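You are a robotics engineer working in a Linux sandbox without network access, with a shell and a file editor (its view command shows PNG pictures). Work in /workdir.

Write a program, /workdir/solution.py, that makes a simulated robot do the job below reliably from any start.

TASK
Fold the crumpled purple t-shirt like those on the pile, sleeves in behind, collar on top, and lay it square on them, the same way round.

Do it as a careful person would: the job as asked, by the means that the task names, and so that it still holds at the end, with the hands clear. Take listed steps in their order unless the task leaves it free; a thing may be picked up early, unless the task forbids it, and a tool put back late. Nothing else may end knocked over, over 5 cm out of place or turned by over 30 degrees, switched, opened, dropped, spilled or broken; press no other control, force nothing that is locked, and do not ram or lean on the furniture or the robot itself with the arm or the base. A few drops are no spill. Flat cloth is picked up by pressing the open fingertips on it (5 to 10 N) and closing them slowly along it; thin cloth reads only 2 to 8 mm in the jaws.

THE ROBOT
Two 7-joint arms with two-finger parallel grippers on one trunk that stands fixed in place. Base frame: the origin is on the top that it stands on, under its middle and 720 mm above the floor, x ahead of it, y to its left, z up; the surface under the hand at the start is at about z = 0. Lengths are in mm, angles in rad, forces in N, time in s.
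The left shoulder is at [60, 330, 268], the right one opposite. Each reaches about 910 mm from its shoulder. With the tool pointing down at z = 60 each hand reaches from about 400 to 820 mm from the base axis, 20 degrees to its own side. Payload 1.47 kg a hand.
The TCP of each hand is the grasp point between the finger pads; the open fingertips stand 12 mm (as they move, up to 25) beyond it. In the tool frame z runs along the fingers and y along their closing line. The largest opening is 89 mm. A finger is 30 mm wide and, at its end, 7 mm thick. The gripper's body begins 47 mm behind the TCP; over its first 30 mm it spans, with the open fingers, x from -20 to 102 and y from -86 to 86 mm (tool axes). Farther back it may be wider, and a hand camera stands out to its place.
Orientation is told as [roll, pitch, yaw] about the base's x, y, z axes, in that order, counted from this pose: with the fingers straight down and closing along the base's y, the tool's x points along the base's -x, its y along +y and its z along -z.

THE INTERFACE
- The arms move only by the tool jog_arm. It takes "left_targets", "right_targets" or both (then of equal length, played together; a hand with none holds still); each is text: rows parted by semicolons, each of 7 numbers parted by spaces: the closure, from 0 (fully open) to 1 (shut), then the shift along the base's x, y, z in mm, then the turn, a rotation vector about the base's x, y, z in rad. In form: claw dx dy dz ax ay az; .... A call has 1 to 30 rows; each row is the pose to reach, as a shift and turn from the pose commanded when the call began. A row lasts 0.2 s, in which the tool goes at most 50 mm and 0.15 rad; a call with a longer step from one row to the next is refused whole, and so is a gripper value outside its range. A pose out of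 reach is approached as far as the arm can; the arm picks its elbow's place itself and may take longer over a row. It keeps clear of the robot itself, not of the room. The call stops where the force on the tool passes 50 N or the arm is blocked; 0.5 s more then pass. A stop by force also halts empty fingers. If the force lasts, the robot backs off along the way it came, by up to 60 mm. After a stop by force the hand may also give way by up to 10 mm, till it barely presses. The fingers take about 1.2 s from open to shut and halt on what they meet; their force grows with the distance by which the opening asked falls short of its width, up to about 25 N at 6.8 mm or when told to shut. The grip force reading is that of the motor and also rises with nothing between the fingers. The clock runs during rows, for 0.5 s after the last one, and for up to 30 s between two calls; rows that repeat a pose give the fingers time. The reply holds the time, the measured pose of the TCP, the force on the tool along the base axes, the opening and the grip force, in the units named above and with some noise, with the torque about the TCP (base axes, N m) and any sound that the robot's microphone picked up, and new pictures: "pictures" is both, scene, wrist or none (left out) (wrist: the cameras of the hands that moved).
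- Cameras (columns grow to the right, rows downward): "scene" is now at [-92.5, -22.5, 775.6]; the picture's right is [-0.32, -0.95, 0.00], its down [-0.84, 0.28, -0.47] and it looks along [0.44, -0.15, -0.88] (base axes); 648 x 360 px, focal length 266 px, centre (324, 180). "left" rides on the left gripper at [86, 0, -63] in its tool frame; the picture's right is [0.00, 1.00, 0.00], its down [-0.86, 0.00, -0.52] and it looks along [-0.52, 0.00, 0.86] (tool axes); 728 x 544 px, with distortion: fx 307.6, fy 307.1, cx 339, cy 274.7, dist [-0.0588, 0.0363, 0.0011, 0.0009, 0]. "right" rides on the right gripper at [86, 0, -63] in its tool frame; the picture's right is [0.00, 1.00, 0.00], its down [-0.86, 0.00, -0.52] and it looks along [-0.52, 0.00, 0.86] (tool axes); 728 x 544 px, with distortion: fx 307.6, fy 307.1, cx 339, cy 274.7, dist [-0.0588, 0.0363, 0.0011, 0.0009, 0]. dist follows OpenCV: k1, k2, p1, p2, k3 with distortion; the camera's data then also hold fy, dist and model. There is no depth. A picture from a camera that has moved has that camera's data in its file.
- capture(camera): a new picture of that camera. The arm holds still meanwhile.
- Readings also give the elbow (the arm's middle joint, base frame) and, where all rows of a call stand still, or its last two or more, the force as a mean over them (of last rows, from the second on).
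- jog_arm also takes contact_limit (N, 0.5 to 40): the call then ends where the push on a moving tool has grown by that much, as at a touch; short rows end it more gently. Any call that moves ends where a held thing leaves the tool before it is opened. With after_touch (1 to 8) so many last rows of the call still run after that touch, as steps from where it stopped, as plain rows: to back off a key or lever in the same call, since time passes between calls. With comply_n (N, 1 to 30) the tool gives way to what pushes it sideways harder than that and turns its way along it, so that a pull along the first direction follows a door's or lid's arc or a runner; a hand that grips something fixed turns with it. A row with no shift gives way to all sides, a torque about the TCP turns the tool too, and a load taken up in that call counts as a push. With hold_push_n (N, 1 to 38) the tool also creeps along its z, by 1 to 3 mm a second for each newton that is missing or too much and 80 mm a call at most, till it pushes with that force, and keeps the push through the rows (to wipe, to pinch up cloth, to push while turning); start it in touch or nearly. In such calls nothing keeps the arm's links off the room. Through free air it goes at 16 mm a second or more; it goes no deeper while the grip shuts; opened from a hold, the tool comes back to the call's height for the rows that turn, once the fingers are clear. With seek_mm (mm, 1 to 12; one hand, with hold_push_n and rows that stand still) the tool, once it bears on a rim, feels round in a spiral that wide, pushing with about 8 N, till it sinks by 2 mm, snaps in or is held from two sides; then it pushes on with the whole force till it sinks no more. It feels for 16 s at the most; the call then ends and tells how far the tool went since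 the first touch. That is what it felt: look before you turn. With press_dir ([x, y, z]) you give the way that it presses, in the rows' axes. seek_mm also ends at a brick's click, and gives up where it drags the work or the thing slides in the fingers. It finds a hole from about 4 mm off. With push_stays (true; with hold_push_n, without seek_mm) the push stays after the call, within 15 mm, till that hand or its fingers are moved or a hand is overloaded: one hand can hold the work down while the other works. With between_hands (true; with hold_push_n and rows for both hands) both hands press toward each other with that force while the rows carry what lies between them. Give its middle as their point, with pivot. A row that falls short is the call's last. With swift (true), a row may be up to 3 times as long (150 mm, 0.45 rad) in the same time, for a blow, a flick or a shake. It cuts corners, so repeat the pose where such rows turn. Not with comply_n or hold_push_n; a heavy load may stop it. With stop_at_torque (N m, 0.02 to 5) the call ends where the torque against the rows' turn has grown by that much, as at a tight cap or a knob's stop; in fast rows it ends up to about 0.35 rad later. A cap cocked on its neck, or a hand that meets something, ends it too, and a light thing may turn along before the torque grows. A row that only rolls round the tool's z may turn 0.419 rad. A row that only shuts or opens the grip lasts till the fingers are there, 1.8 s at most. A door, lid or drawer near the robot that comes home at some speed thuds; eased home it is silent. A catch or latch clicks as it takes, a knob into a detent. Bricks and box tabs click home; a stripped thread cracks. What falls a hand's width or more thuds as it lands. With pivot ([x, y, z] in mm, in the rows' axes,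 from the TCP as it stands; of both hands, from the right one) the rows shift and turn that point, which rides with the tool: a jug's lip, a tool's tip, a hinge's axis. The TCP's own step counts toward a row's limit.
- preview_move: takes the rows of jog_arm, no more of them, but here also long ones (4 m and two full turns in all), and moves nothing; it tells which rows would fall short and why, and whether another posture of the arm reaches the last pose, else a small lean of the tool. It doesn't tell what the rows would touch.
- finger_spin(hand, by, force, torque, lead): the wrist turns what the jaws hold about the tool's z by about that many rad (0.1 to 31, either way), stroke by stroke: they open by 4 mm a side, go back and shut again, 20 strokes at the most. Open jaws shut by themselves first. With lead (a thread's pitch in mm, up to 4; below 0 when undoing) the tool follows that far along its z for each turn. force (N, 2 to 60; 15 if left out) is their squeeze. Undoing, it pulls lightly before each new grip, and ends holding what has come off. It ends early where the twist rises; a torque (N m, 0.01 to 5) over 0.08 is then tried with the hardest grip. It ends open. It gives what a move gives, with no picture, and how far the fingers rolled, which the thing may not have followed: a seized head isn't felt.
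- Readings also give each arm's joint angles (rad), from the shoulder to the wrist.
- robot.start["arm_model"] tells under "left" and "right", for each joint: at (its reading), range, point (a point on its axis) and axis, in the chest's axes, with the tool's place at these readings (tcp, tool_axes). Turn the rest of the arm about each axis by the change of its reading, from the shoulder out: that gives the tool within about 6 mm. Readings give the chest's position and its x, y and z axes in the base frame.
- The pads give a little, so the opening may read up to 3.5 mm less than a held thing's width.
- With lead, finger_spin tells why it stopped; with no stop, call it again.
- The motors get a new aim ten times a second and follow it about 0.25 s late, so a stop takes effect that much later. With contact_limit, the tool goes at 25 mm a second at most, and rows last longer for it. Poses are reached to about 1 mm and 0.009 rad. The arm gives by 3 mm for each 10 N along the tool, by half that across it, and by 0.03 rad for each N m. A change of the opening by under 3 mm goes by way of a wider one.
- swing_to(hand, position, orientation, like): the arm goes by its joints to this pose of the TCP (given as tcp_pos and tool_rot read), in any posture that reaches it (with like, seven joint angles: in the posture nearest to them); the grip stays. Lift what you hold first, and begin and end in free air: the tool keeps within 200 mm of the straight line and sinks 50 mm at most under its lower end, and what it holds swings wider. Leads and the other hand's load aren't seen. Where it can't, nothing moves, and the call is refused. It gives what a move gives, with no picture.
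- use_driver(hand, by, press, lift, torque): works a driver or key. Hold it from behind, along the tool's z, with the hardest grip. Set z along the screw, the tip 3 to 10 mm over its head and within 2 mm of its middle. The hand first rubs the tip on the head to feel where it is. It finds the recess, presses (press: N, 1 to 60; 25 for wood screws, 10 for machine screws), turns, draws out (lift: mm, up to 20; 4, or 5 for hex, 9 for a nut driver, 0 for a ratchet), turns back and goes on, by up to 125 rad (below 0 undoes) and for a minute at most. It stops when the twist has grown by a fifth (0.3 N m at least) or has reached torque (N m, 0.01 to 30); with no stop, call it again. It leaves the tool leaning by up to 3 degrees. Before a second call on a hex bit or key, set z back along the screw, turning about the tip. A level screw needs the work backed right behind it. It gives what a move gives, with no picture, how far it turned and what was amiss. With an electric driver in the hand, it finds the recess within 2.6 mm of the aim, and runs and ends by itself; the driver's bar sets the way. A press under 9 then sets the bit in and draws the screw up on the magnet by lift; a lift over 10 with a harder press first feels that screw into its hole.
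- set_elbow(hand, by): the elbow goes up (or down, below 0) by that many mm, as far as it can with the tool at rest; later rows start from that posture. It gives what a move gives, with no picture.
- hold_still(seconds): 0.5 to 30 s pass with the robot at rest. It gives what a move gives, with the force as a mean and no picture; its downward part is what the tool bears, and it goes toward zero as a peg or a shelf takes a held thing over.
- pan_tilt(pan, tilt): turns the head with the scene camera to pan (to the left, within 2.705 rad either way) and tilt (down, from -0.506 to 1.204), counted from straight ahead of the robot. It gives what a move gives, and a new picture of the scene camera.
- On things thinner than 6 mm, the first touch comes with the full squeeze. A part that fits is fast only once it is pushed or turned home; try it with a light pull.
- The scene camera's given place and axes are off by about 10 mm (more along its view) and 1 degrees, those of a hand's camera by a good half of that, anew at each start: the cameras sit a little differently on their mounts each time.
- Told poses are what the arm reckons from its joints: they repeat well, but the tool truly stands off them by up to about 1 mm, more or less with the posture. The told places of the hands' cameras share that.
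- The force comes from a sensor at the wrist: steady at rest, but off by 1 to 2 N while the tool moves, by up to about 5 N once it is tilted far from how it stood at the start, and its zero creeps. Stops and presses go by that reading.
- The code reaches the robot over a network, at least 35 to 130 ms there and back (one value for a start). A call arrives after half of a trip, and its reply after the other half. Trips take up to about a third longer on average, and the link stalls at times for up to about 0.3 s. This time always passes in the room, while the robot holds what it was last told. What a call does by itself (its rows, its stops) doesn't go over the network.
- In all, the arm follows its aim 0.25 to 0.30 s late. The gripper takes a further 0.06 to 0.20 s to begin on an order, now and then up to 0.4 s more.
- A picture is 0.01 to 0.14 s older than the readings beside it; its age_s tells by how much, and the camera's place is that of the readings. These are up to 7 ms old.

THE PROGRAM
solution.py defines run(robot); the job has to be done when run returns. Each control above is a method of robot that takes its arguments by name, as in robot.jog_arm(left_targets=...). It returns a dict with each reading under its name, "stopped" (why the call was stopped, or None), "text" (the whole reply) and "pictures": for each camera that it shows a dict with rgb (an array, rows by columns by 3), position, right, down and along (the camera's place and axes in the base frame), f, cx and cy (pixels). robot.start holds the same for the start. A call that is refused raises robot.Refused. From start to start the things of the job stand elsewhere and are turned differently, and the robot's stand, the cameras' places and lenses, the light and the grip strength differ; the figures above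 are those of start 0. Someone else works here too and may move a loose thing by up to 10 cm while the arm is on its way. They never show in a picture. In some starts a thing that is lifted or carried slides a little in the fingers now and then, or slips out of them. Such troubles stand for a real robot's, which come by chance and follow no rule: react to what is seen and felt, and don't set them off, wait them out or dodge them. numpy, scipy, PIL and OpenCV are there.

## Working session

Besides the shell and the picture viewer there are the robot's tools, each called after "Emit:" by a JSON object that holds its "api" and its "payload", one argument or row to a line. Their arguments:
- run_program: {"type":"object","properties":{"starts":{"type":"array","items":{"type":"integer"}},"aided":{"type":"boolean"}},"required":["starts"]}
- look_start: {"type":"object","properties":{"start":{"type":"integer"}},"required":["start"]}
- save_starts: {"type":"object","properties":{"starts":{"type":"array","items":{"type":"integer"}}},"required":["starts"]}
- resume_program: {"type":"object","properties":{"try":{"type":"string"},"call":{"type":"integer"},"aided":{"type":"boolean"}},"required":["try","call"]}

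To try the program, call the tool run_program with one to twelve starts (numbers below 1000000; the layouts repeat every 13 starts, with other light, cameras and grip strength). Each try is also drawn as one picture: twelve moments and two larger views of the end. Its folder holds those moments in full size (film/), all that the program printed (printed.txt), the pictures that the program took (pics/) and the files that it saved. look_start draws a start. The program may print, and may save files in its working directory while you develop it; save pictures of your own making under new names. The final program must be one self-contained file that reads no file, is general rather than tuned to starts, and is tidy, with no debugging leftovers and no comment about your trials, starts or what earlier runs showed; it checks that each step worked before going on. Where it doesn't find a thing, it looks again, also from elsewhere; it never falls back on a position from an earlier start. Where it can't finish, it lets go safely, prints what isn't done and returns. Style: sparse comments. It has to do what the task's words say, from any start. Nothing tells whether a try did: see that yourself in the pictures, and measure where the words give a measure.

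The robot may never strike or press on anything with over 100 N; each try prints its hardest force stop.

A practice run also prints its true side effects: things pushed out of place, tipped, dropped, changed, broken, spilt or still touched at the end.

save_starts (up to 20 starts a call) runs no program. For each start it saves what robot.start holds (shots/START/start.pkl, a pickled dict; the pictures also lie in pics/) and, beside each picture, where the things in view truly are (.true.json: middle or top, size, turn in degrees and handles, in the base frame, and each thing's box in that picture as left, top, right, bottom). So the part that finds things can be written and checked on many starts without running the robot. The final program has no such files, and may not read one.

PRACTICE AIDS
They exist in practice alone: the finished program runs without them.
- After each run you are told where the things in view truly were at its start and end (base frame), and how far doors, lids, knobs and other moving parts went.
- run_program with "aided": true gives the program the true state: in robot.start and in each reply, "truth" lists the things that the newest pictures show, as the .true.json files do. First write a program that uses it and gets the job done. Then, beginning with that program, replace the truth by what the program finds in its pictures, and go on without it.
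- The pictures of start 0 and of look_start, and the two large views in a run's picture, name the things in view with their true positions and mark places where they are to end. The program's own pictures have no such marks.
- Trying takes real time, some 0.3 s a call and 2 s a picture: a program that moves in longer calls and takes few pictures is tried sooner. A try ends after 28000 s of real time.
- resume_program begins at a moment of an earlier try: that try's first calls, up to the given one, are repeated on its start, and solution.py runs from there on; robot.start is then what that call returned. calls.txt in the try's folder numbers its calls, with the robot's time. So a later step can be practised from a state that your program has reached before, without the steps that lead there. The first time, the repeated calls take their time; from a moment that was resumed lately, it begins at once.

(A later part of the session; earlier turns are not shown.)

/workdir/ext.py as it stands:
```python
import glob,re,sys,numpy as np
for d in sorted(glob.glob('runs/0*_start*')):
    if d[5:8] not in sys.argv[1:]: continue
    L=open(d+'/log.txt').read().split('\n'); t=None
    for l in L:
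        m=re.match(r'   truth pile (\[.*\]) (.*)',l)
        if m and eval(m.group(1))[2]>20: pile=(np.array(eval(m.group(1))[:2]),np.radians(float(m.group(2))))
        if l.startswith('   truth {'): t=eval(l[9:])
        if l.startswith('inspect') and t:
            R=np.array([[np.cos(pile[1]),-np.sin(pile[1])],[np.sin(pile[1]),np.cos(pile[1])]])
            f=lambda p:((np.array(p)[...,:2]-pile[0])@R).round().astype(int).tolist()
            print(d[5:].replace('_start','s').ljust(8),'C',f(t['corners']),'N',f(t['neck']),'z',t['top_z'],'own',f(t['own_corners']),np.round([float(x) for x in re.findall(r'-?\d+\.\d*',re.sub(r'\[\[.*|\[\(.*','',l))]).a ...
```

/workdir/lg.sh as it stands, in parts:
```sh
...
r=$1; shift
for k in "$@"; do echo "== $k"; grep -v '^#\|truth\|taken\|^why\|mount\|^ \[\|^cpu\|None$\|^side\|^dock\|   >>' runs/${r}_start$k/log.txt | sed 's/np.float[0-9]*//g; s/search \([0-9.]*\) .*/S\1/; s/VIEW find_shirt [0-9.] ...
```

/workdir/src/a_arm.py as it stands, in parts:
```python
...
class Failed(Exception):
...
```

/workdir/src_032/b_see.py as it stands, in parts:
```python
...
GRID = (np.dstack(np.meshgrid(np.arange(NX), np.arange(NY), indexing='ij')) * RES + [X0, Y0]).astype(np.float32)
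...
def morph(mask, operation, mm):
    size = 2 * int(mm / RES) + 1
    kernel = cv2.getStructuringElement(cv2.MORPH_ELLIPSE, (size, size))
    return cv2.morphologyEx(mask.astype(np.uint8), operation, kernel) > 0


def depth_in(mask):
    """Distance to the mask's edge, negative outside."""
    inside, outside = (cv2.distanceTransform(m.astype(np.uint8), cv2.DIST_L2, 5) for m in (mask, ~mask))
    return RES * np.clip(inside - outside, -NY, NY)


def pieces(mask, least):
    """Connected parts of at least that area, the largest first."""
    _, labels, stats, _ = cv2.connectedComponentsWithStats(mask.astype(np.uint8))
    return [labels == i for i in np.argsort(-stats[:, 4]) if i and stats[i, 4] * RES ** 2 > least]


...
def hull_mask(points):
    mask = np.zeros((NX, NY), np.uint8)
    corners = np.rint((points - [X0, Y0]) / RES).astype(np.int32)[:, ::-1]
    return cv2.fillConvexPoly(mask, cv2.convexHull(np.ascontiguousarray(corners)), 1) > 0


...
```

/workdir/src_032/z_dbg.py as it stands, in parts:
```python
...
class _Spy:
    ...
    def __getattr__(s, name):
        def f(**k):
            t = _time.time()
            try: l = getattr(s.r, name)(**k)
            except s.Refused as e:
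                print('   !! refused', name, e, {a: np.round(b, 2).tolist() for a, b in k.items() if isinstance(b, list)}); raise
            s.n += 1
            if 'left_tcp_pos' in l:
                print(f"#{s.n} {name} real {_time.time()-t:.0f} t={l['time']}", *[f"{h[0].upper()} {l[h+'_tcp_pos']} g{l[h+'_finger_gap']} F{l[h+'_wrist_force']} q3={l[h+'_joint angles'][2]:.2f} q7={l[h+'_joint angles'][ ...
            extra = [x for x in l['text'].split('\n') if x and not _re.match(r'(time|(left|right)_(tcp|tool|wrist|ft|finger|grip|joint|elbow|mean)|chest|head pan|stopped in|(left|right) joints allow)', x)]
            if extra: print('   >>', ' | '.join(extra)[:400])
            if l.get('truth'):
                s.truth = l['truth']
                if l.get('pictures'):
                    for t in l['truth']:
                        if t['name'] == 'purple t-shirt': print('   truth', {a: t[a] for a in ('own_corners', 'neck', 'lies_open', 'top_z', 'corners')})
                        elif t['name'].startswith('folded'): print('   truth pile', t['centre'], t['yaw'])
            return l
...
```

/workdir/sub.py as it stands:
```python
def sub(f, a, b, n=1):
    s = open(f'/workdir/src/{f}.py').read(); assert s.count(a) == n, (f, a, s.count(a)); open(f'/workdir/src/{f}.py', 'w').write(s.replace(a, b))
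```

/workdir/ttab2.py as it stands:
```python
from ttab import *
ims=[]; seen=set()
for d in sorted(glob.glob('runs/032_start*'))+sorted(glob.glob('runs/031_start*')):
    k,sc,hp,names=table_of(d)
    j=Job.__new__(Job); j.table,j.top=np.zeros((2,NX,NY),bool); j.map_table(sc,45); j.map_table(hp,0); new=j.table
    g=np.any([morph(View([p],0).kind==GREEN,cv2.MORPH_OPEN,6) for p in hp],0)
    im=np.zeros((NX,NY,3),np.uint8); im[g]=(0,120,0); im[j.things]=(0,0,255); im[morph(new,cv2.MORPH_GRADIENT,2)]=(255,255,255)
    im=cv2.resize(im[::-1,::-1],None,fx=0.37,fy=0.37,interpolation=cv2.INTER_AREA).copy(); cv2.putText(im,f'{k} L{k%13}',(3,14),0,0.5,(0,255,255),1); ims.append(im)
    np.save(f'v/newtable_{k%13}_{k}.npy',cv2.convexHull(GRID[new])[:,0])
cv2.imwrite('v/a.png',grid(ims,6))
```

View /workdir/v/a.png

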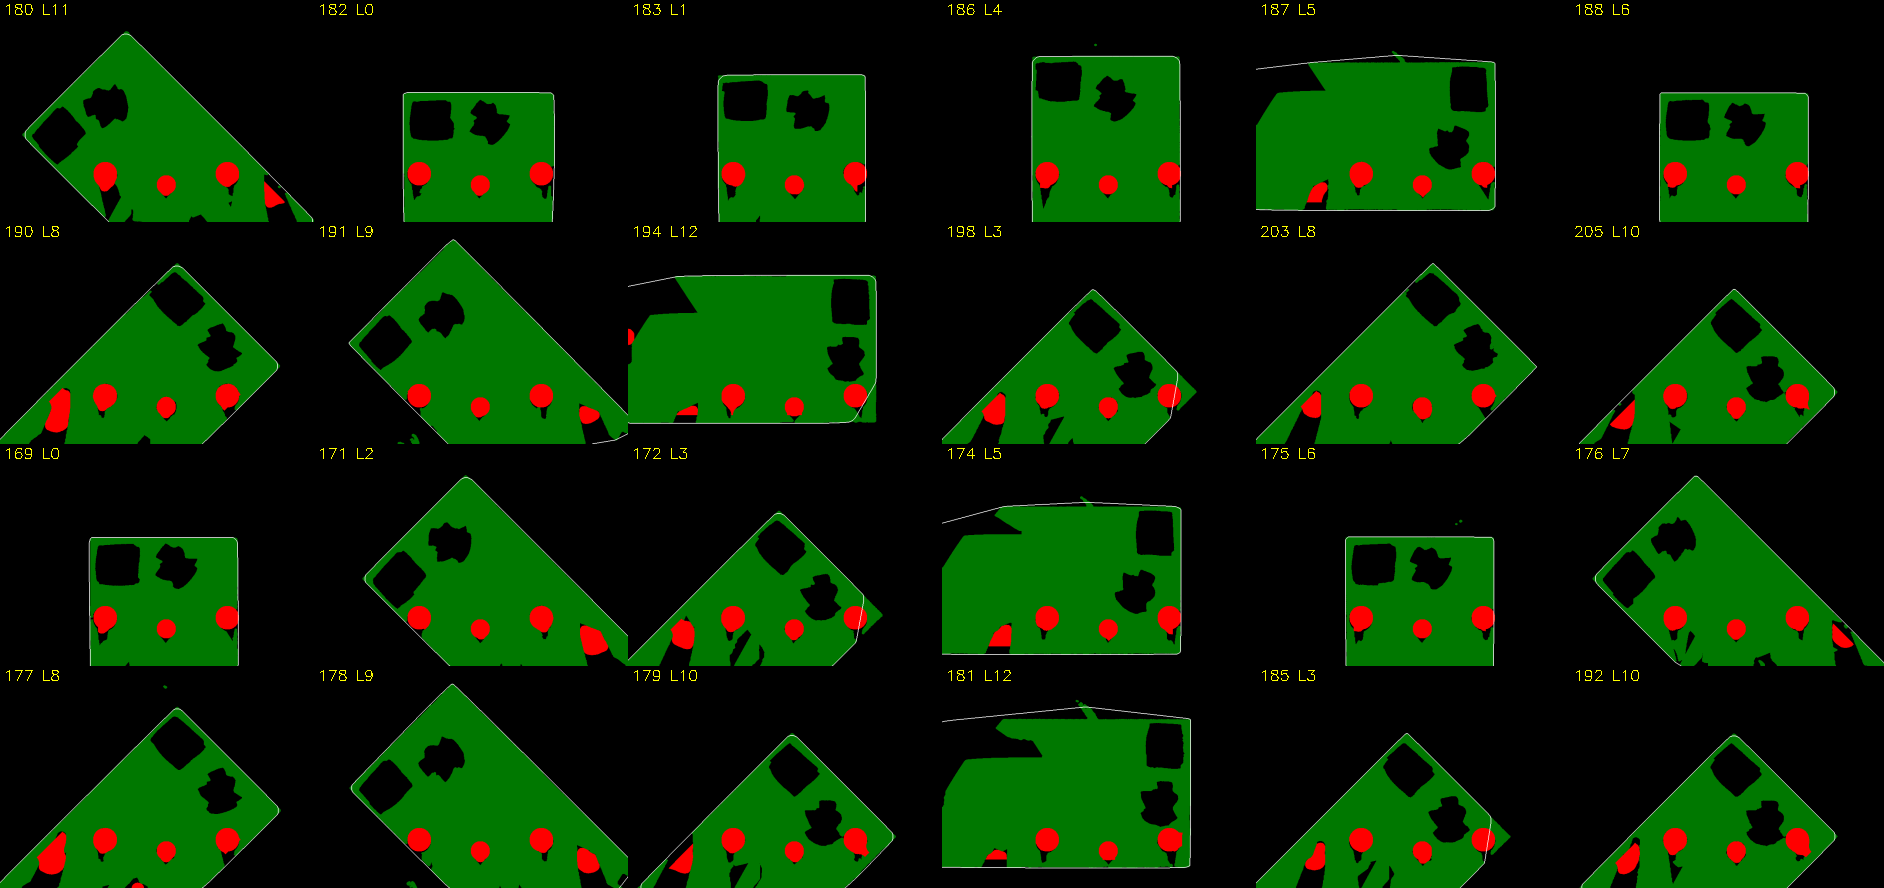

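```bash
cd /workdir; python - <<'E'
from sub import sub
sub('d_job','''        self.top |= green | np.any([view.cloth for view in views], 0)
        top = pieces(morph(morph(self.top, cv2.MORPH_CLOSE, 25), cv2.MORPH_OPEN, 45), 1e5)
        if not top or not (top[0] & green).any():
            raise Failed('the table was not seen')
        self.table = hull_mask(GRID[self.table | (depth_in(hull_mask(GRID[top[0] & green])) > doubt)])
''','''        seen = green | np.any([view.cloth for view in views], 0)
        self.top |= seen
        green &= morph(morph(seen, cv2.MORPH_CLOSE, 12), cv2.MORPH_OPEN, 30)
        top = pieces(morph(self.top, cv2.MORPH_CLOSE, 25), 1e5)
        if not top or not (top[0] & green).any():
            raise Failed('the table was not seen')
        self.table = hull_mask(GRID[self.table | (depth_in(hull_mask(GRID[top[0] & green])) > doubt)])
''')
E
python ttab2.py;  grep -v truth runs/032_start180/log.txt | awk '/DID fold_half/{p=1} p' | uniq | cut -c1-230 | head -90
```

```text
DID fold_half 179.3 215.0 
#93 swing_to real 1 t=216.9 L [402.6, 258.6, 275.1] g30.7 F[-0.2, -0.4, -0.5] q3=0.01 q7=0.59 R [142.9, -154.6, 195.2] g30.7 F[0.1, 0.2, -0.1] q3=0.07 q7=0.29 
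#94 swing_to real 2 t=218.8 L [339.9, 429.9, 355.0] g30.7 F[0.0, -0.2, -0.5] q3=-0.01 q7=-0.33 R [142.9, -154.6, 195.2] g30.7 F[0.0, 0.2, 0.0] q3=0.07 q7=0.29 
#95 swing_to real 1 t=220.9 L [339.9, 429.9, 355.0] g30.7 F[-0.3, -0.2, -0.4] q3=-0.01 q7=-0.33 R [250.4, -135.7, 301.2] g31.4 F[0.1, -0.1, 0.1] q3=0.00 q7=-0.93 
#96 swing_to real 1 t=223.0 L [339.9, 429.9, 355.0] g30.7 F[-0.1, -0.2, -0.5] q3=-0.01 q7=-0.33 R [375.2, -171.4, 407.2] g30.7 F[0.2, 0.2, 0.1] q3=-0.01 q7=-2.11 
   >> taken
VIEW find_shirt 215.0 223.0 1
half -233.43954191051645 18.291391331938623 1.4123264347481097 0.040933735933972315 -189.43985794906055 181.08432863584886 -214.89490887016186 216.44132407473927
#98 swing_to real 2 t=226.5 L [320.2, 516.8, 287.5] g30.7 F[-0.4, -0.4, -0.3] q3=0.01 q7=1.89 R [374.8, -171.2, 407.2] g30.7 F[0.4, 0.2, 0.2] q3=-0.01 q7=-2.11 
#99 swing_to real 1 t=228.3 L [320.4, 516.6, 287.8] g30.7 F[-0.3, -0.4, -0.2] q3=0.01 q7=1.89 R [385.6, -309.1, 381.2] g30.7 F[0.4, 0.2, 0.1] q3=-0.03 q7=-1.20 
#100 swing_to real 1 t=230.1 L [320.3, 516.6, 287.8] g30.7 F[-0.4, -0.2, -0.1] q3=0.01 q7=1.89 R [339.7, -430.6, 355.3] g30.7 F[0.3, 0.2, 0.3] q3=-0.00 q7=-0.34 
   >> taken
dock (np.float32(2.2932775), [(1, np.float64(450.0)), (0, np.float64(105.0))])
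#102 swing_to real 2 t=233.6 L [163.8, 686.5, 189.1] g30.7 F[-0.2, -0.2, -0.3] q3=-0.03 q7=1.06 R [340.2, -430.1, 355.3] g30.7 F[0.2, 0.1, -0.1] q3=-0.00 q7=-0.34 
#103 swing_to real 1 t=235.2 L [164.0, 686.4, 189.1] g30.7 F[-0.2, -0.3, -0.3] q3=-0.03 q7=1.06 R [340.1, -429.8, 525.1] g30.7 F[0.0, 0.5, 0.1] q3=-0.01 q7=-0.34 
#104 jog_arm real 1 t=237.7 L [163.8, 686.7, 188.9] g88.8 F[-0.2, -0.2, -0.1] q3=-0.03 q7=1.06 R [340.1, -429.8, 525.0] g30.7 F[0.2, 0.2, 0.0] q3=-0.01 q7=-0.34 
#105 jog_arm real 1 t=239.3 L [163.3, 686.9, 19.3] g88.8 F[-0.2, -0.1, 0.0] q3=-0.06 q7=1.03 R [340.1, -429.8, 524.9] g30.7 F[0.3, 0.2, 0.0] q3=-0.01 q7=-0.34 
#106 jog_arm real 8 t=245.9 L [485.0, 350.5, 18.6] g88.8 F[-1.3, -0.1, 0.5] q3=0.42 q7=2.47 R [340.1, -429.8, 525.0] g30.7 F[0.2, 0.2, 0.1] q3=-0.01 q7=-0.34 
#107 jog_arm real 1 t=246.6 L [495.8, 339.8, 18.9] g88.8 F[-0.6, 0.1, -0.7] q3=0.41 q7=2.50 R [340.2, -429.7, 525.0] g30.7 F[0.2, 0.2, 0.1] q3=-0.01 q7=-0.34 
#108 jog_arm real 1 t=248.2 L [481.6, 354.9, 189.0] g88.8 F[-0.2, 0.0, 0.0] q3=0.46 q7=2.23 R [340.2, -429.8, 525.0] g30.7 F[0.2, 0.2, 0.0] q3=-0.01 q7=-0.34 
#109 swing_to real 1 t=250.2 L [537.3, 199.9, 287.4] g88.8 F[-0.8, -0.2, -0.5] q3=0.09 q7=1.15 R [340.1, -429.9, 525.0] g30.7 F[0.2, 0.2, 0.1] q3=-0.01 q7=-0.34 
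#110 swing_to real 1 t=251.9 L [537.1, 200.9, 287.7] g88.8 F[-0.6, -0.2, -0.4] q3=0.09 q7=1.16 R [340.0, -430.0, 355.8] g30.7 F[0.6, 0.2, 0.5] q3=-0.02 q7=-0.33 
   >> taken
#112 swing_to real 1 t=253.6 L [697.3, 354.2, 188.8] g88.8 F[-0.3, -0.2, -0.1] q3=-0.03 q7=0.76 R [340.2, -429.9, 355.3] g30.7 F[0.4, 0.2, 0.1] q3=-0.02 q7=-0.33 
#113 swing_to real 1 t=255.2 L [697.1, 354.5, 188.9] g88.8 F[-0.4, -0.1, -0.2] q3=-0.03 q7=0.76 R [339.6, -430.1, 525.4] g30.7 F[0.1, 0.0, 0.0] q3=-0.01 q7=-0.34 
#114 jog_arm real 0 t=255.9 L [697.1, 354.5, 188.8] g88.8 F[-0.3, -0.4, -0.2] q3=-0.03 q7=0.76 R [339.7, -430.1, 525.1] g30.7 F[0.3, 0.0, 0.0] q3=-0.01 q7=-0.34 
#115 jog_arm real 1 t=257.5 L [697.1, 354.4, 20.0] g88.8 F[-0.1, -0.2, 0.1] q3=-0.03 q7=0.76 R [339.6, -430.1, 525.1] g30.7 F[0.2, 0.2, -0.1] q3=-0.01 q7=-0.34 
#116 jog_arm real 3 t=259.9 L [602.9, 257.2, 18.4] g88.8 F[0.3, 0.5, 0.0] q3=-0.02 q7=0.93 R [339.6, -430.1, 525.1] g30.7 F[0.2, 0.2, 0.0] q3=-0.01 q7=-0.34 
#117 jog_arm real 2 t=261.7 L [618.0, 270.9, 189.6] g88.8 F[-0.2, -0.3, 0.1] q3=-0.03 q7=0.91 R [339.6, -430.1, 525.1] g30.7 F[0.2, 0.2, 0.1] q3=-0.01 q7=-0.34 
#118 swing_to real 1 t=263.1 L [477.5, 117.8, 287.8] g88.8 F[-0.5, -0.2, 0.1] q3=0.13 q7=1.55 R [339.5, -430.2, 525.1] g30.7 F[0.3, 0.0, -0.1] q3=-0.01 q7=-0.34 
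#119 swing_to real 1 t=264.7 L [477.4, 118.0, 287.7] g88.8 F[-0.6, -0.4, 0.2] q3=0.13 q7=1.55 R [340.4, -429.7, 354.9] g30.7 F[0.2, 0.2, 0.2] q3=-0.02 q7=-0.33 
   >> taken
side -51.0 [ 9.58 10.87 19.32 19.02 11.5  11.49  3.76  2.47  7.16 10.76 17.01 16.8  11.01 11.09  4.39  1.95]
#121 swing_to real 1 t=266.5 L [382.9, 65.2, 240.6] g88.8 F[-0.5, -0.4, -0.4] q3=0.03 q7=0.86 R [340.5, -429.7, 355.1] g30.7 F[0.4, 0.2, 0.1] q3=-0.02 q7=-0.33 
#122 swing_to real 1 t=268.0 L [286.5, 42.9, 193.3] g88.8 F[-0.3, 0.2, -0.2] q3=-0.02 q7=0.18 R [340.5, -429.7, 355.1] g30.7 F[0.2, 0.2, 0.0] q3=-0.02 q7=-0.33 
#123 swing_to real 1 t=269.7 L [287.0, 42.7, 194.1] g88.8 F[-0.2, -0.2, -0.3] q3=-0.02 q7=0.18 R [432.7, -306.8, 274.5] g30.7 F[0.1, 0.3, 0.1] q3=0.00 q7=0.37 
#124 swing_to real 1 t=272.0 L [286.9, 42.7, 194.1] g88.8 F[-0.3, 0.0, -0.2] q3=-0.02 q7=0.18 R [459.1, -129.7, 194.2] g30.7 F[0.3, 0.1, -0.1] q3=0.21 q7=1.01 
   >> taken
#126 jog_arm real 3 t=273.9 L [311.8, 17.6, 29.7] g52.8 F[-0.3, 0.1, 0.9] q3=-0.05 q7=0.33 R [435.2, -105.3, 29.5] g53.1 F[0.1, 0.1, 3.5] q3=0.24 q7=0.99 
#127 jog_arm real 78 t=281.5 L [311.8, 16.2, 31.3] g5.9 F[-0.9, -0.3, 6.1] q3=-0.04 q7=0.33 R [435.0, -105.2, 31.6] g5.9 F[0.1, 0.9, 5.1] q3=0.24 q7=1.00 
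#128 jog_arm real 64 t=288.7 L [470.4, 277.0, 461.9] g5.0 F[-0.2, -0.5, -0.3] q3=-0.59 q7=-0.54 R [574.8, 136.9, 455.0] g5.9 F[0.4, 0.3, -0.4] q3=0.37 q7=1.38 
#129 jog_arm real 45 t=293.9 L [501.4, 305.7, 82.3] g5.0 F[-0.9, -0.9, 1.5] q3=-1.04 q7=-1.35 R [611.4, 172.2, 79.7] g5.9 F[-0.9, -0.2, 2.2] q3=0.31 q7=1.32 
#130 jog_arm real 13 t=295.3 L [501.3, 306.1, 81.5] g30.7 F[-0.3, 0.1, 0.0] q3=-1.04 q7=-1.36 R [611.6, 172.2, 78.3] g31.4 F[0.6, 0.7, 2.8] q3=0.31 q7=1.32 
#131 jog_arm real 10 t=296.7 L [500.9, 306.2, 194.2] g30.7 F[-0.1, -0.3, -0.1] q3=-0.94 q7=-0.72 R [610.6, 171.0, 189.6] g30.7 F[0.7, 0.2, -0.6] q3=0.32 q7=1.35 
DID fold_sides 223.0 296.7 
#132 swing_to real 2 t=299.7 L [386.7, 207.2, 338.0] g30.7 F[-0.3, -0.1, 0.0] q3=-0.01 q7=1.27 R [610.7, 171.2, 190.8] g30.7 F[0.6, 0.4, 0.0] q3=0.32 q7=1.35 
#133 swing_to real 1 t=302.0 L [386.9, 206.8, 337.9] g30.7 F[-0.3, -0.3, 0.1] q3=-0.01 q7=1.26 R [616.2, -111.7, 245.7] g30.7 F[0.6, 0.4, 0.2] q3=0.01 q7=0.64 
#134 swing_to real 1 t=304.1 L [386.9, 206.7, 337.9] g30.7 F[-0.4, -0.1, -0.1] q3=-0.01 q7=1.27 R [509.0, -323.4, 299.7] g30.7 F[0.5, 0.5, -0.1] q3=-0.01 q7=0.14 
#135 swing_to real 1 t=306.3 L [387.0, 206.7, 337.8] g30.7 F[-0.5, -0.4, -0.2] q3=-0.01 q7=1.26 R [340.9, -429.8, 354.7] g30.7 F[0.3, 0.5, 0.1] q3=-0.01 q7=-0.34 
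   >> taken
#137 swing_to real 1 t=308.0 L [541.8, 49.9, 338.3] g30.7 F[-0.3, -0.3, -0.1] q3=0.09 q7=1.38 R [340.8, -430.0, 354.7] g30.7 F[0.4, 0.5, 0.3] q3=-0.01 q7=-0.34 
   >> taken
inspect [-106.36 -121.96] [120.35 124.23] [[0.11, 0.04, 0.03], [0.05, 0.17, 0.07], [0.0, 0.14, 0.08], [0.61, 0.48, 0.2]] [np.float64(0.4084833286256194)]
#139 swing_to real 3 t=312.4 L [408.8, 65.3, 189.1] g30.7 F[-0.2, -0.2, 0.0] q3=0.12 q7=-1.72 R [340.8, -429.7, 354.7] g30.7 F[0.4, 0.3, 0.2] q3=-0.01 q7=-0.34 
#140 swing_to real 1 t=314.0 L [408.8, 65.6, 188.6] g30.7 F[-0.3, -0.1, 0.0] q3=0.12 q7=-1.72 R [340.8, -429.6, 525.6] g30.7 F[0.0, 0.4, 0.0] q3=-0.02 q7=-0.33 
#141 jog_arm real 1 t=315.6 L [408.8, 65.7, 188.6] g88.8 F[-0.3, -0.4, -0.1] q3=0.12 q7=-1.72 R [340.7, -429.6, 525.3] g30.7 F[0.3, 0.4, 0.1] q3=-0.02 q7=-0.33 
#142 jog_arm real 1 t=317.1 L [408.2, 65.2, 19.8] g88.8 F[-0.3, -0.4, 0.2] q3=0.03 q7=-1.70 R [340.7, -429.6, 525.3] g30.7 F[0.3, 0.2, 0.0] q3=-0.02 q7=-0.33 
#143 jog_arm real 20 t=319.5 L [503.0, 159.8, 18.8] g88.8 F[-1.5, -1.5, 1.5] q3=-0.02 q7=-1.99 R [340.7, -429.6, 525.3] g30.7 F[0.2, 0.4, -0.1] q3=-0.02 q7=-0.33 
#144 jog_arm real 6 t=321.1 L [487.9, 144.9, 187.7] g88.8 F[-0.4, -0.3, -0.5] q3=0.01 q7=-1.95 R [340.8, -429.5, 525.2] g30.7 F[0.5, 0.3, 0.1] q3=-0.02 q7=-0.33 
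#145 swing_to real 2 t=325.2 L [460.6, 279.6, 338.1] g88.8 F[-0.6, -0.4, 0.0] q3=0.03 q7=0.99 R [340.7, -429.6, 525.3] g30.7 F[0.4, 0.4, 0.0] q3=-0.02 q7=-0.33 
#146 swing_to real 1 t=326.7 L [460.7, 279.6, 337.9] g88.8 F[-0.4, -0.3, -0.1] q3=0.03 q7=0.99 R [340.6, -430.0, 354.8] g30.7 F[0.5, 0.4, -0.1] q3=-0.01 q7=-0.34 
   >> taken
#148 swing_to real 1 t=328.5 L [615.6, 123.2, 338.3] g88.8 F[-0.8, 0.1, -0.2] q3=-0.00 q7=1.19 R [340.6, -430.2, 355.2] g30.7 F[0.5, 0.6, 0.1] q3=-0.01 q7=-0.34 
   >> taken
#150 swing_to real 2 t=331.3 L [704.4, 136.9, 189.2] g88.8 F[-0.4, -0.6, 0.0] q3=0.02 q7=-0.42 R [340.7, -430.0, 355.2] g30.7 F[0.4, 0.4, 0.1] q3=-0.01 q7=-0.34 
#151 swing_to real 1 t=332.8 L [704.2, 136.8, 189.1] g88.8 F[-0.5, -0.3, 0.0] q3=0.02 q7=-0.42 R [340.7, -429.4, 524.8] g30.7 F[0.3, 0.5, 0.0] q3=-0.01 q7=-0.33 
#152 jog_arm real 0 t=333.6 L [704.2, 136.7, 189.0] g88.8 F[-0.4, -0.2, 0.2] q3=0.02 q7=-0.42 R [340.8, -429.5, 524.7] g30.7 F[0.4, 0.5, -0.3] q3=-0.01 q7=-0.33 
#153 jog_arm real 1 t=335.4 L [704.9, 136.8, 17.9] g88.8 F[-0.6, -0.3, -0.2] q3=0.02 q7=-0.41 R [340.7, -429.5, 524.7] g30.7 F[0.4, 0.3, -0.2] q3=-0.01 q7=-0.33 
#154 jog_arm real 66 t=341.9 L [352.2, 439.6, 20.5] g88.8 F[0.9, -1.4, 1.3] q3=-0.15 q7=-1.07 R [340.7, -429.5, 524.7] g30.7 F[0.2, 0.4, -0.3] q3=-0.01 q7=-0.33 
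#155 jog_arm real 5 t=343.5 L [366.6, 427.6, 187.9] g88.8 F[-0.5, -0.3, 0.0] q3=-0.11 q7=-0.95 R [340.8, -429.5, 524.7] g30.7 F[0.4, 0.3, -0.1] q3=-0.01 q7=-0.33 
#156 swing_to real 1 t=345.3 L [268.6, 569.5, 263.7] g88.8 F[-0.5, -0.4, -0.3] q3=0.00 q7=-1.69 R [340.8, -429.4, 524.7] g30.7 F[0.5, 0.2, -0.2] q3=-0.01 q7=-0.33 
#157 swing_to real 1 t=347.5 L [116.8, 641.7, 337.9] g88.8 F[-0.3, -0.5, -0.2] q3=-0.06 q7=-2.23 R [340.8, -429.5, 524.7] g30.7 F[0.4, 0.3, 0.0] q3=-0.01 q7=-0.33 
#158 swing_to real 1 t=349.2 L [116.7, 641.7, 337.8] g88.8 F[-0.5, -0.2, -0.4] q3=-0.06 q7=-2.23 R [340.7, -429.4, 354.6] g30.7 F[0.4, 0.4, 0.2] q3=-0.02 q7=-0.33 
   >> taken
#160 swing_to real 3 t=353.4 L [280.7, 565.7, 338.4] g88.8 F[-0.4, -0.5, -0.2] q3=-0.02 q7=0.07 R [340.8, -429.4, 354.7] g30.7 F[0.3, 0.4, 0.0] q3=-0.02 q7=-0.33 
#161 swing_to real 2 t=356.7 L [385.3, 413.4, 338.6] g88.8 F[-0.4, -0.4, -0.1] q3=0.02 q7=2.33 R [340.8, -429.4, 354.7] g30.7 F[0.3, 0.5, 0.0] q3=-0.02 q7=-0.33 
   >> taken
#163 swing_to real 2 t=360.6 L [259.4, 439.5, 263.9] g88.8 F[-0.3, -0.3, 0.2] q3=-0.02 q7=-0.26 R [340.8, -429.4, 354.7] g30.7 F[0.3, 0.4, 0.1] q3=-0.02 q7=-0.33 
   !! refused swing_to it found no way there; nothing moved {'position': [153.37, 418.79, 187.24], 'orientation': [0.04, 0.38, 0.88], 'like': [-0.76, -0.91, 0.0, 2.83, 0.0, 1.6, -3.0]}
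#164 jog_arm real 3 t=366.7 L [155.6, 418.4, 188.9] g88.8 F[0.0, -0.2, -0.2] q3=0.03 q7=-2.99 R [340.8, -429.4, 354.7] g30.7 F[0.3, 0.3, 0.0] q3=-0.02 q7=-0.33 
   >> left hand out of reach, approached as far as the arm can: row 22 (row 22: the arm would meet the robot's body; short by 3.0 mm and 0.052 rad)
#165 swing_to real 1 t=368.3 L [155.6, 418.4, 189.1] g88.8 F[-0.1, -0.4, -0.1] q3=0.03 q7=-2.99 R [341.0, -429.8, 525.3] g30.7 F[0.3, 0.6, 0.3] q3=-0.01 q7=-0.34 
#166 jog_arm real 1 t=369.1 L [155.6, 418.3, 189.0] g88.8 F[-0.1, -0.4, 0.0] q3=0.03 q7=-2.99 R [341.1, -429.9, 524.9] g30.7 F[0.4, 0.4, -0.1] q3=-0.01 q7=-0.34 
#167 jog_arm real 1 t=369.9 L [155.6, 418.3, 189.1] g88.8 F[0.0, -0.4, -0.1] q3=0.03 q7=-2.99 R [341.1, -429.8, 524.9] g30.7 F[0.3, 0.4, -0.1] q3=-0.01 q7=-0.34 
   >> left hand out of reach, approached as far as the arm can: row 1 (row 1: the arm would meet the robot's body; short by 37.0 mm and 0.017 rad)
a move fell short
#168 swing_to real 1 t=371.2 L [164.5, 525.9, 264.9] g88.8 F[-0.1, -0.6, -0.4] q3=-0.04 q7=-2.58 R [341.1, -429.7, 525.0] g30.7 F[0.4, 0.4, -0.1] q3=-0.01 q7=-0.34 
#169 swing_to real 1 t=372.6 L [108.5, 642.0, 338.6] g88.8 F[-0.2, -0.5, -0.4] q3=-0.06 q7=-2.25 R [341.2, -429.5, 525.0] g30.7 F[0.4, 0.4, 0.1] q3=-0.01 q7=-0.34 
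#170 swing_to real 1 t=374.2 L [108.5, 642.1, 338.6] g88.8 F[-0.4, -0.2, -0.2] q3=-0.06 q7=-2.26 R [340.8, -429.6, 354.4] g30.7 F[0.3, 0.7, 0.2] q3=-0.02 q7=-0.33 
   >> taken
```

View /workdir/v/a.png

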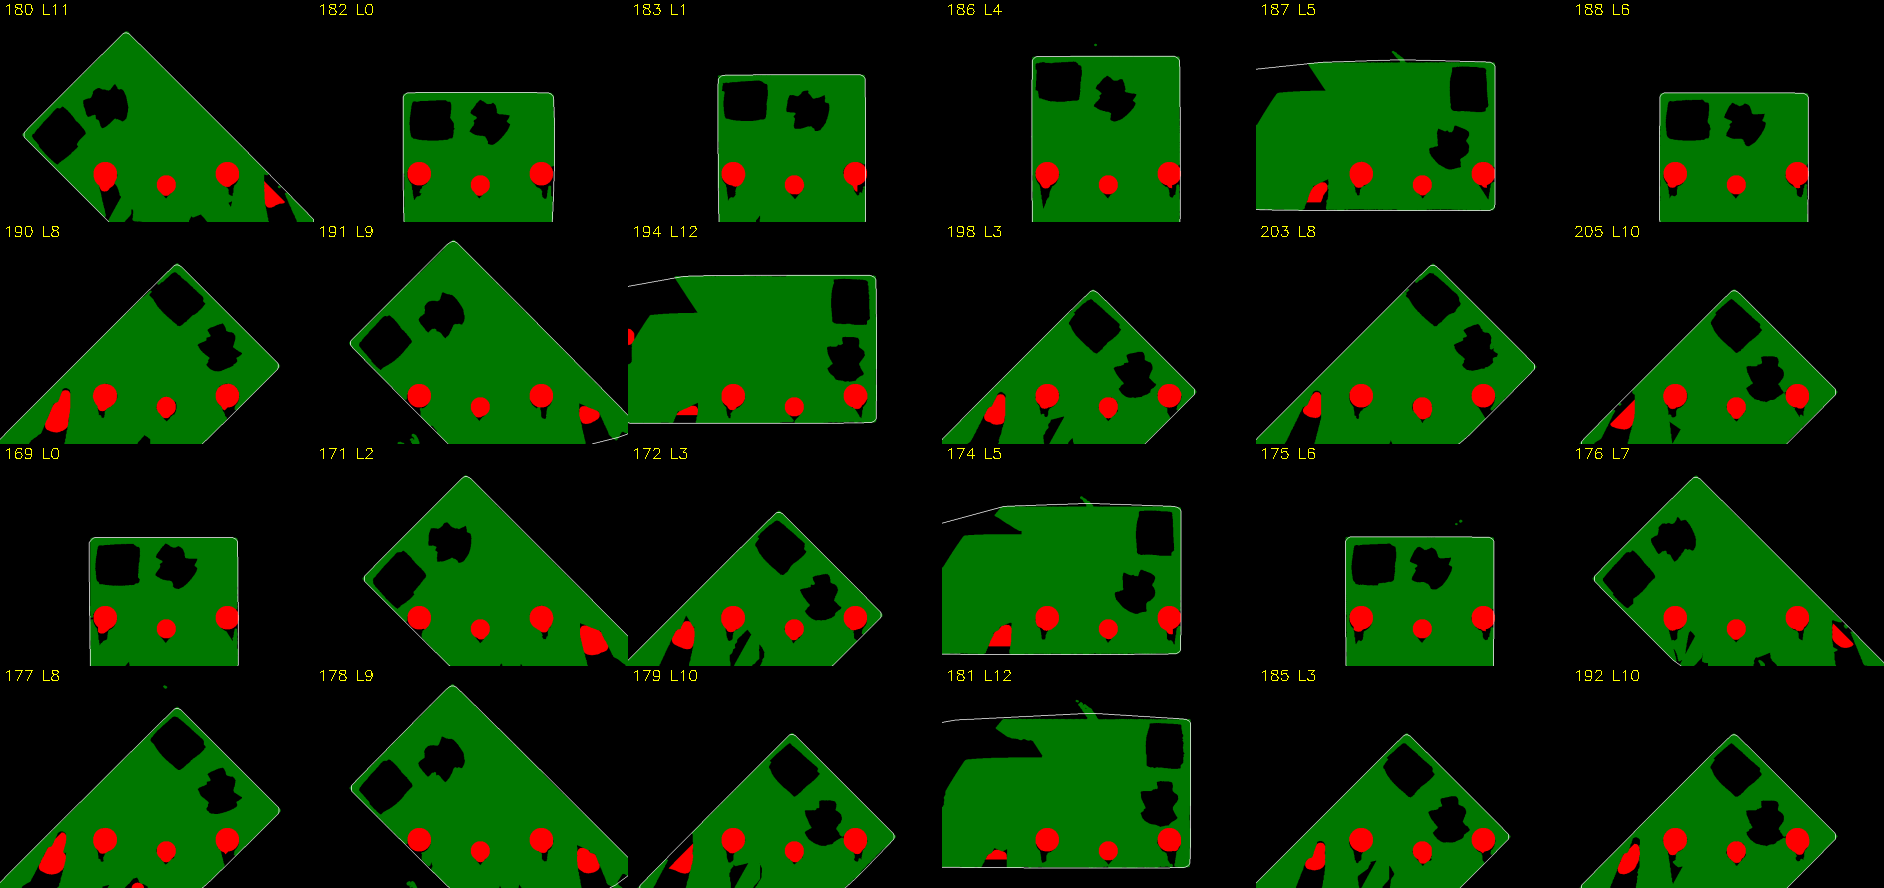

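```bash
cd /workdir; grep 'truth pile' runs/032_start180/log.txt | paste - - | uniq | head; for r in 031 032; do for d in runs/${r}_start*; do if grep -q 'dock.*\[(' $d/log.txt; then echo $d $(grep 'truth pile' $d/log.txt | paste - - | uniq | sed -n '1p;$p' | sed 's/truth pile//g') $(grep -c 'g88.*19\.\|g88.*18\.' $d/log.txt); grep 'dock.*\[(' $d/log.txt | tail -1 | sed 's/np.float[0-9]*//g'; fi; done; done
```

```text
   truth pile [278.0, 569.0, 31.0] -134.0	   truth pile [279.0, 573.0, 10.0] -136.0
   truth pile [278.0, 569.0, 31.0] -134.0	   truth pile [278.0, 569.0, 31.0] -134.0
   truth pile [279.0, 573.0, 10.0] -136.0	   truth pile [278.0, 569.0, 31.0] -134.0
   truth pile [278.0, 569.0, 31.0] -134.0	   truth pile [279.0, 573.0, 10.0] -136.0
   truth pile [592.0, 248.0, 31.0] -133.0	   truth pile [595.0, 248.0, 10.0] -136.0
   truth pile [517.0, 175.0, 31.0] -135.0	   truth pile [518.0, 173.0, 10.0] -138.0
   truth pile [584.0, 250.0, 31.0] -131.0	   truth pile [587.0, 247.0, 10.0] -133.0
   truth pile [250.0, 533.0, 31.0] -130.0	   truth pile [256.0, 526.0, 10.0] -132.0
runs/031_start171 [278.0, 427.0, 31.0] -134.0 [279.0, 432.0, 10.0] -136.0 [274.0, 417.0, 31.0] -133.0 0
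dock ((1.8410922), [(1, (210.0))])
runs/031_start172 [427.0, 75.0, 31.0] 136.0 [432.0, 75.0, 10.0] 134.0 [442.0, 76.0, 31.0] 136.0 [440.0, 73.0, 10.0] 135.0 1
dock ((1.8084018), [(0, (-45.0)), (1, (-60.0))])
runs/031_start176 [278.0, 569.0, 31.0] -134.0 [279.0, 573.0, 10.0] -136.0 [266.0, 546.0, 10.0] -137.0 1
dock ((2.278108), [(1, (450.0)), (0, (120.0))])
runs/031_start178 [349.0, 498.0, 31.0] -134.0 [349.0, 503.0, 10.0] -136.0 [340.0, 497.0, 31.0] -126.0 [350.0, 494.0, 10.0] -128.0 0
dock ((1.9180192), [(1, (255.0)), (0, (150.0))])
runs/031_start179 [427.0, 5.0, 31.0] 136.0 [432.0, 4.0, 10.0] 134.0 [437.0, 5.0, 31.0] 136.0 [435.0, 2.0, 10.0] 135.0 1
dock ((2.4019792), [(0, (-60.0)), (1, (-45.0))])
runs/031_start181 [555.0, -299.0, 31.0] 91.0 [558.0, -303.0, 10.0] 89.0 [564.0, -289.0, 31.0] 92.0 [567.0, -287.0, 10.0] 90.0 0
dock ((0.7373472), [(0, (75.0))])
runs/031_start185 [427.0, 75.0, 31.0] 136.0 [432.0, 75.0, 10.0] 134.0 [434.0, 69.0, 10.0] 138.0 0
dock ((1.7136873), [(0, (-60.0)), (1, (-60.0))])
runs/031_start192 [427.0, 5.0, 31.0] 136.0 [432.0, 4.0, 10.0] 134.0 [441.0, 6.0, 31.0] 133.0 [438.0, 5.0, 10.0] 133.0 4
dock ((2.5052962), [(0, (-60.0)), (1, (-45.0))])
runs/032_start180 [278.0, 569.0, 31.0] -134.0 [279.0, 573.0, 10.0] -136.0 [250.0, 533.0, 31.0] -130.0 [256.0, 526.0, 10.0] -132.0 0
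dock ((2.2932775), [(1, (450.0)), (0, (105.0))])
runs/032_start191 [349.0, 498.0, 31.0] -134.0 [349.0, 503.0, 10.0] -136.0 [344.0, 483.0, 10.0] -137.0 0
dock ((1.9181465), [(1, (255.0)), (0, (150.0))])
runs/032_start194 [555.0, -299.0, 31.0] 91.0 [558.0, -303.0, 10.0] 89.0 [562.0, -292.0, 31.0] 92.0 [565.0, -290.0, 10.0] 89.0 0
dock ((0.7642268), [(0, (75.0))])
runs/032_start198 [427.0, 75.0, 31.0] 136.0 [432.0, 75.0, 10.0] 134.0 [444.0, 78.0, 31.0] 133.0 [440.0, 77.0, 10.0] 133.0 0
dock ((1.7355988), [(0, (-45.0)), (1, (-60.0))])
runs/032_start205 [427.0, 5.0, 31.0] 136.0 [432.0, 4.0, 10.0] 134.0 [448.0, 11.0, 31.0] 133.0 [443.0, 10.0, 10.0] 132.0 4
dock ((1.879987), [(0, (-60.0)), (1, (-75.0))])
```

```bash
cd /workdir; python fin.py v/a.png 032 180,183,186,187,188,190,191,194,198,203; python ext.py 032
```

```text
31
032s180  C [[117, -103], [94, 121], [-96, 127], [-97, -107]] N [5, 101] z 83.0 own [[-3, 116], [50, 111], [-18, -23], [47, 13]] [-106, -122, 120, 124]
032s180  C [[116, -107], [93, 118], [-98, 123], [-98, -111]] N [4, 97] z 83.0 own [[-5, 112], [48, 108], [-19, -27], [45, 9]] [-113, -123, 113, 124]
032s180  C [[116, -107], [93, 118], [-98, 123], [-98, -111]] N [4, 97] z 83.0 own [[-5, 112], [48, 108], [-19, -27], [45, 9]] [-114, -123, 113, 123]
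032s180  C [[116, -107], [93, 118], [-98, 123], [-98, -111]] N [4, 97] z 83.0 own [[-5, 112], [48, 108], [-19, -27], [45, 9]] [-114, -123, 113, 123]
032s180  C [[116, -107], [93, 118], [-98, 123], [-98, -111]] N [4, 97] z 83.0 own [[-5, 112], [48, 108], [-19, -27], [45, 9]] [-113, -123, 113, 124]
032s180  C [[116, -107], [93, 118], [-98, 123], [-98, -111]] N [4, 97] z 83.0 own [[-5, 112], [48, 108], [-19, -27], [45, 9]] [-113, -124, 113, 123]
032s180  C [[116, -107], [93, 118], [-98, 123], [-98, -111]] N [4, 97] z 83.0 own [[-5, 112], [48, 108], [-19, -27], [45, 9]] [-114, -122, 113, 124]
032s180  C [[116, -107], [93, 118], [-98, 123], [-98, -111]] N [4, 97] z 83.0 own [[-5, 112], [48, 108], [-19, -27], [45, 9]] [-113, -123, 113, 123]
032s180  C [[116, -107], [93, 118], [-98, 123], [-98, -111]] N [4, 97] z 83.0 own [[-5, 112], [48, 108], [-19, -27], [45, 9]] [-113, -123, 113, 124]
032s180  C [[116, -107], [93, 118], [-98, 123], [-98, -111]] N [4, 97] z 83.0 own [[-5, 112], [48, 108], [-19, -27], [45, 9]] [-113, -122, 113, 124]
032s180  C [[116, -107], [93, 118], [-98, 123], [-98, -111]] N [4, 97] z 83.0 own [[-5, 112], [48, 108], [-19, -27], [45, 9]] [-113, -123, 113, 124]
032s180  C [[116, -107], [93, 118], [-98, 123], [-98, -111]] N [4, 97] z 83.0 own [[-5, 112], [48, 108], [-19, -27], [45, 9]] [-114, -123, 113, 124]
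032s182  C [[-81, 513], [-189, 601], [-346, 456], [-155, 398]] N [-215, 404] z -612.0 own [[-164, 558], [-147, 522], [-345, 467], [-133, 501]] [-100, -126, 96, 115]
032s183  C [[76, -127], [96, 119], [-107, 107], [-95, -120]] N [7, 128] z 81.0 own [[-48, 75], [0, 75], [-13, 13], [23, 20]] [-109, -128, 101, 135]
032s183  C [[80, -125], [97, 119], [-107, 107], [-98, -121]] N [8, 128] z 79.0 own [[-48, 75], [0, 75], [-13, 13], [23, 20]] [-110, -128, 101, 134]
032s186  C [[110, 102], [-94, 137], [-104, -109], [86, -123]] N [4, 101] z 81.0 own [[-71, 131], [43, 92], [-4, 7], [24, -12]] [-110, -127, 116, 134]
032s186  C [[110, 102], [-94, 137], [-105, -110], [89, -123]] N [5, 101] z 74.0 own [[-71, 130], [43, 92], [-4, 7], [24, -12]] [-110, -125, 116, 134]
032s187  C [[87, -119], [110, 107], [-96, 114], [-95, -112]] N [16, 119] z 86.0 own [[-42, 113], [22, 97], [-32, 19], [27, 24]] [-108, -123, 105, 131]
032s187  C [[88, -120], [110, 107], [-96, 114], [-98, -112]] N [17, 119] z 77.0 own [[-42, 113], [22, 97], [-32, 19], [27, 24]] [-108, -125, 107, 131]
032s188  C [[96, 66], [-72, 92], [-80, -115], [97, -124]] N [10, 89] z 92.0 own [[57, 37], [-32, 67], [95, -11], [31, -1]] [-100, -126, 114, 114]
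032s188  C [[96, 65], [-72, 92], [-81, -115], [99, -123]] N [10, 88] z 90.0 own [[57, 37], [-32, 67], [95, -11], [31, -1]] [-100, -126, 110, 114]
032s190  C [[77, -115], [99, 109], [-109, 93], [-94, -121]] N [1, 114] z 87.0 own [[-50, 81], [5, 77], [-24, 26], [24, 2]] [-110, -125, 97, 128]
032s190  C [[87, -105], [99, 109], [-109, 94], [-102, -121]] N [2, 113] z 86.0 own [[-50, 81], [5, 77], [-24, 26], [24, 2]] [-110, -126, 97, 128]
032s191  C [[93, 124], [-96, 123], [-96, -110], [86, -113]] N [12, 122] z 80.0 own [[-45, 124], [22, 103], [-1, 9], [30, 23]] [-108, -124, 103, 130]
032s191  C [[90, 124], [-99, 123], [-100, -110], [88, -114]] N [11, 121] z 76.0 own [[-47, 122], [19, 101], [-4, 9], [28, 23]] [-106, -124, 106, 126]
032s194  C [[107, 110], [-103, 104], [-97, -118], [109, -124]] N [4, 121] z 76.0 own [[-29, 102], [34, 65], [-32, 4], [34, 22]] [-109, -129, 116, 131]
032s194  C [[112, -125], [107, 109], [-102, 106], [-103, -116]] N [4, 121] z 70.0 own [[-28, 103], [33, 66], [-34, 5], [33, 22]] [-113, -129, 112, 129]
032s198  C [[77, -126], [94, 98], [-84, 114], [-100, -117]] N [10, 105] z 84.0 own [[-67, 113], [-17, 84], [-14, 21], [-9, 22]] [-107, -131, 96, 116]
032s198  C [[94, 101], [-87, 114], [-104, -116], [82, -123]] N [10, 106] z 78.0 own [[-68, 114], [-18, 85], [-15, 22], [-9, 22]] [-106, -122, 102, 121]
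032s203  C [[111, 107], [-82, 121], [-104, -89], [96, -117]] N [-9, 106] z 88.0 own [[-4, 88], [77, 97], [93, 35], [7, -25]] [-117, -136, 113, 138]
032s203  C [[96, -109], [115, 101], [-96, 124], [-99, -107]] N [-2, 113] z 80.0 own [[-43, 122], [30, 100], [-30, 36], [34, -12]] [-105, -124, 113, 126]
032s203  C [[94, -110], [115, 101], [-96, 124], [-98, -109]] N [-2, 113] z 72.0 own [[-43, 122], [30, 100], [-30, 36], [34, -12]] [-105, -124, 114, 126]
```

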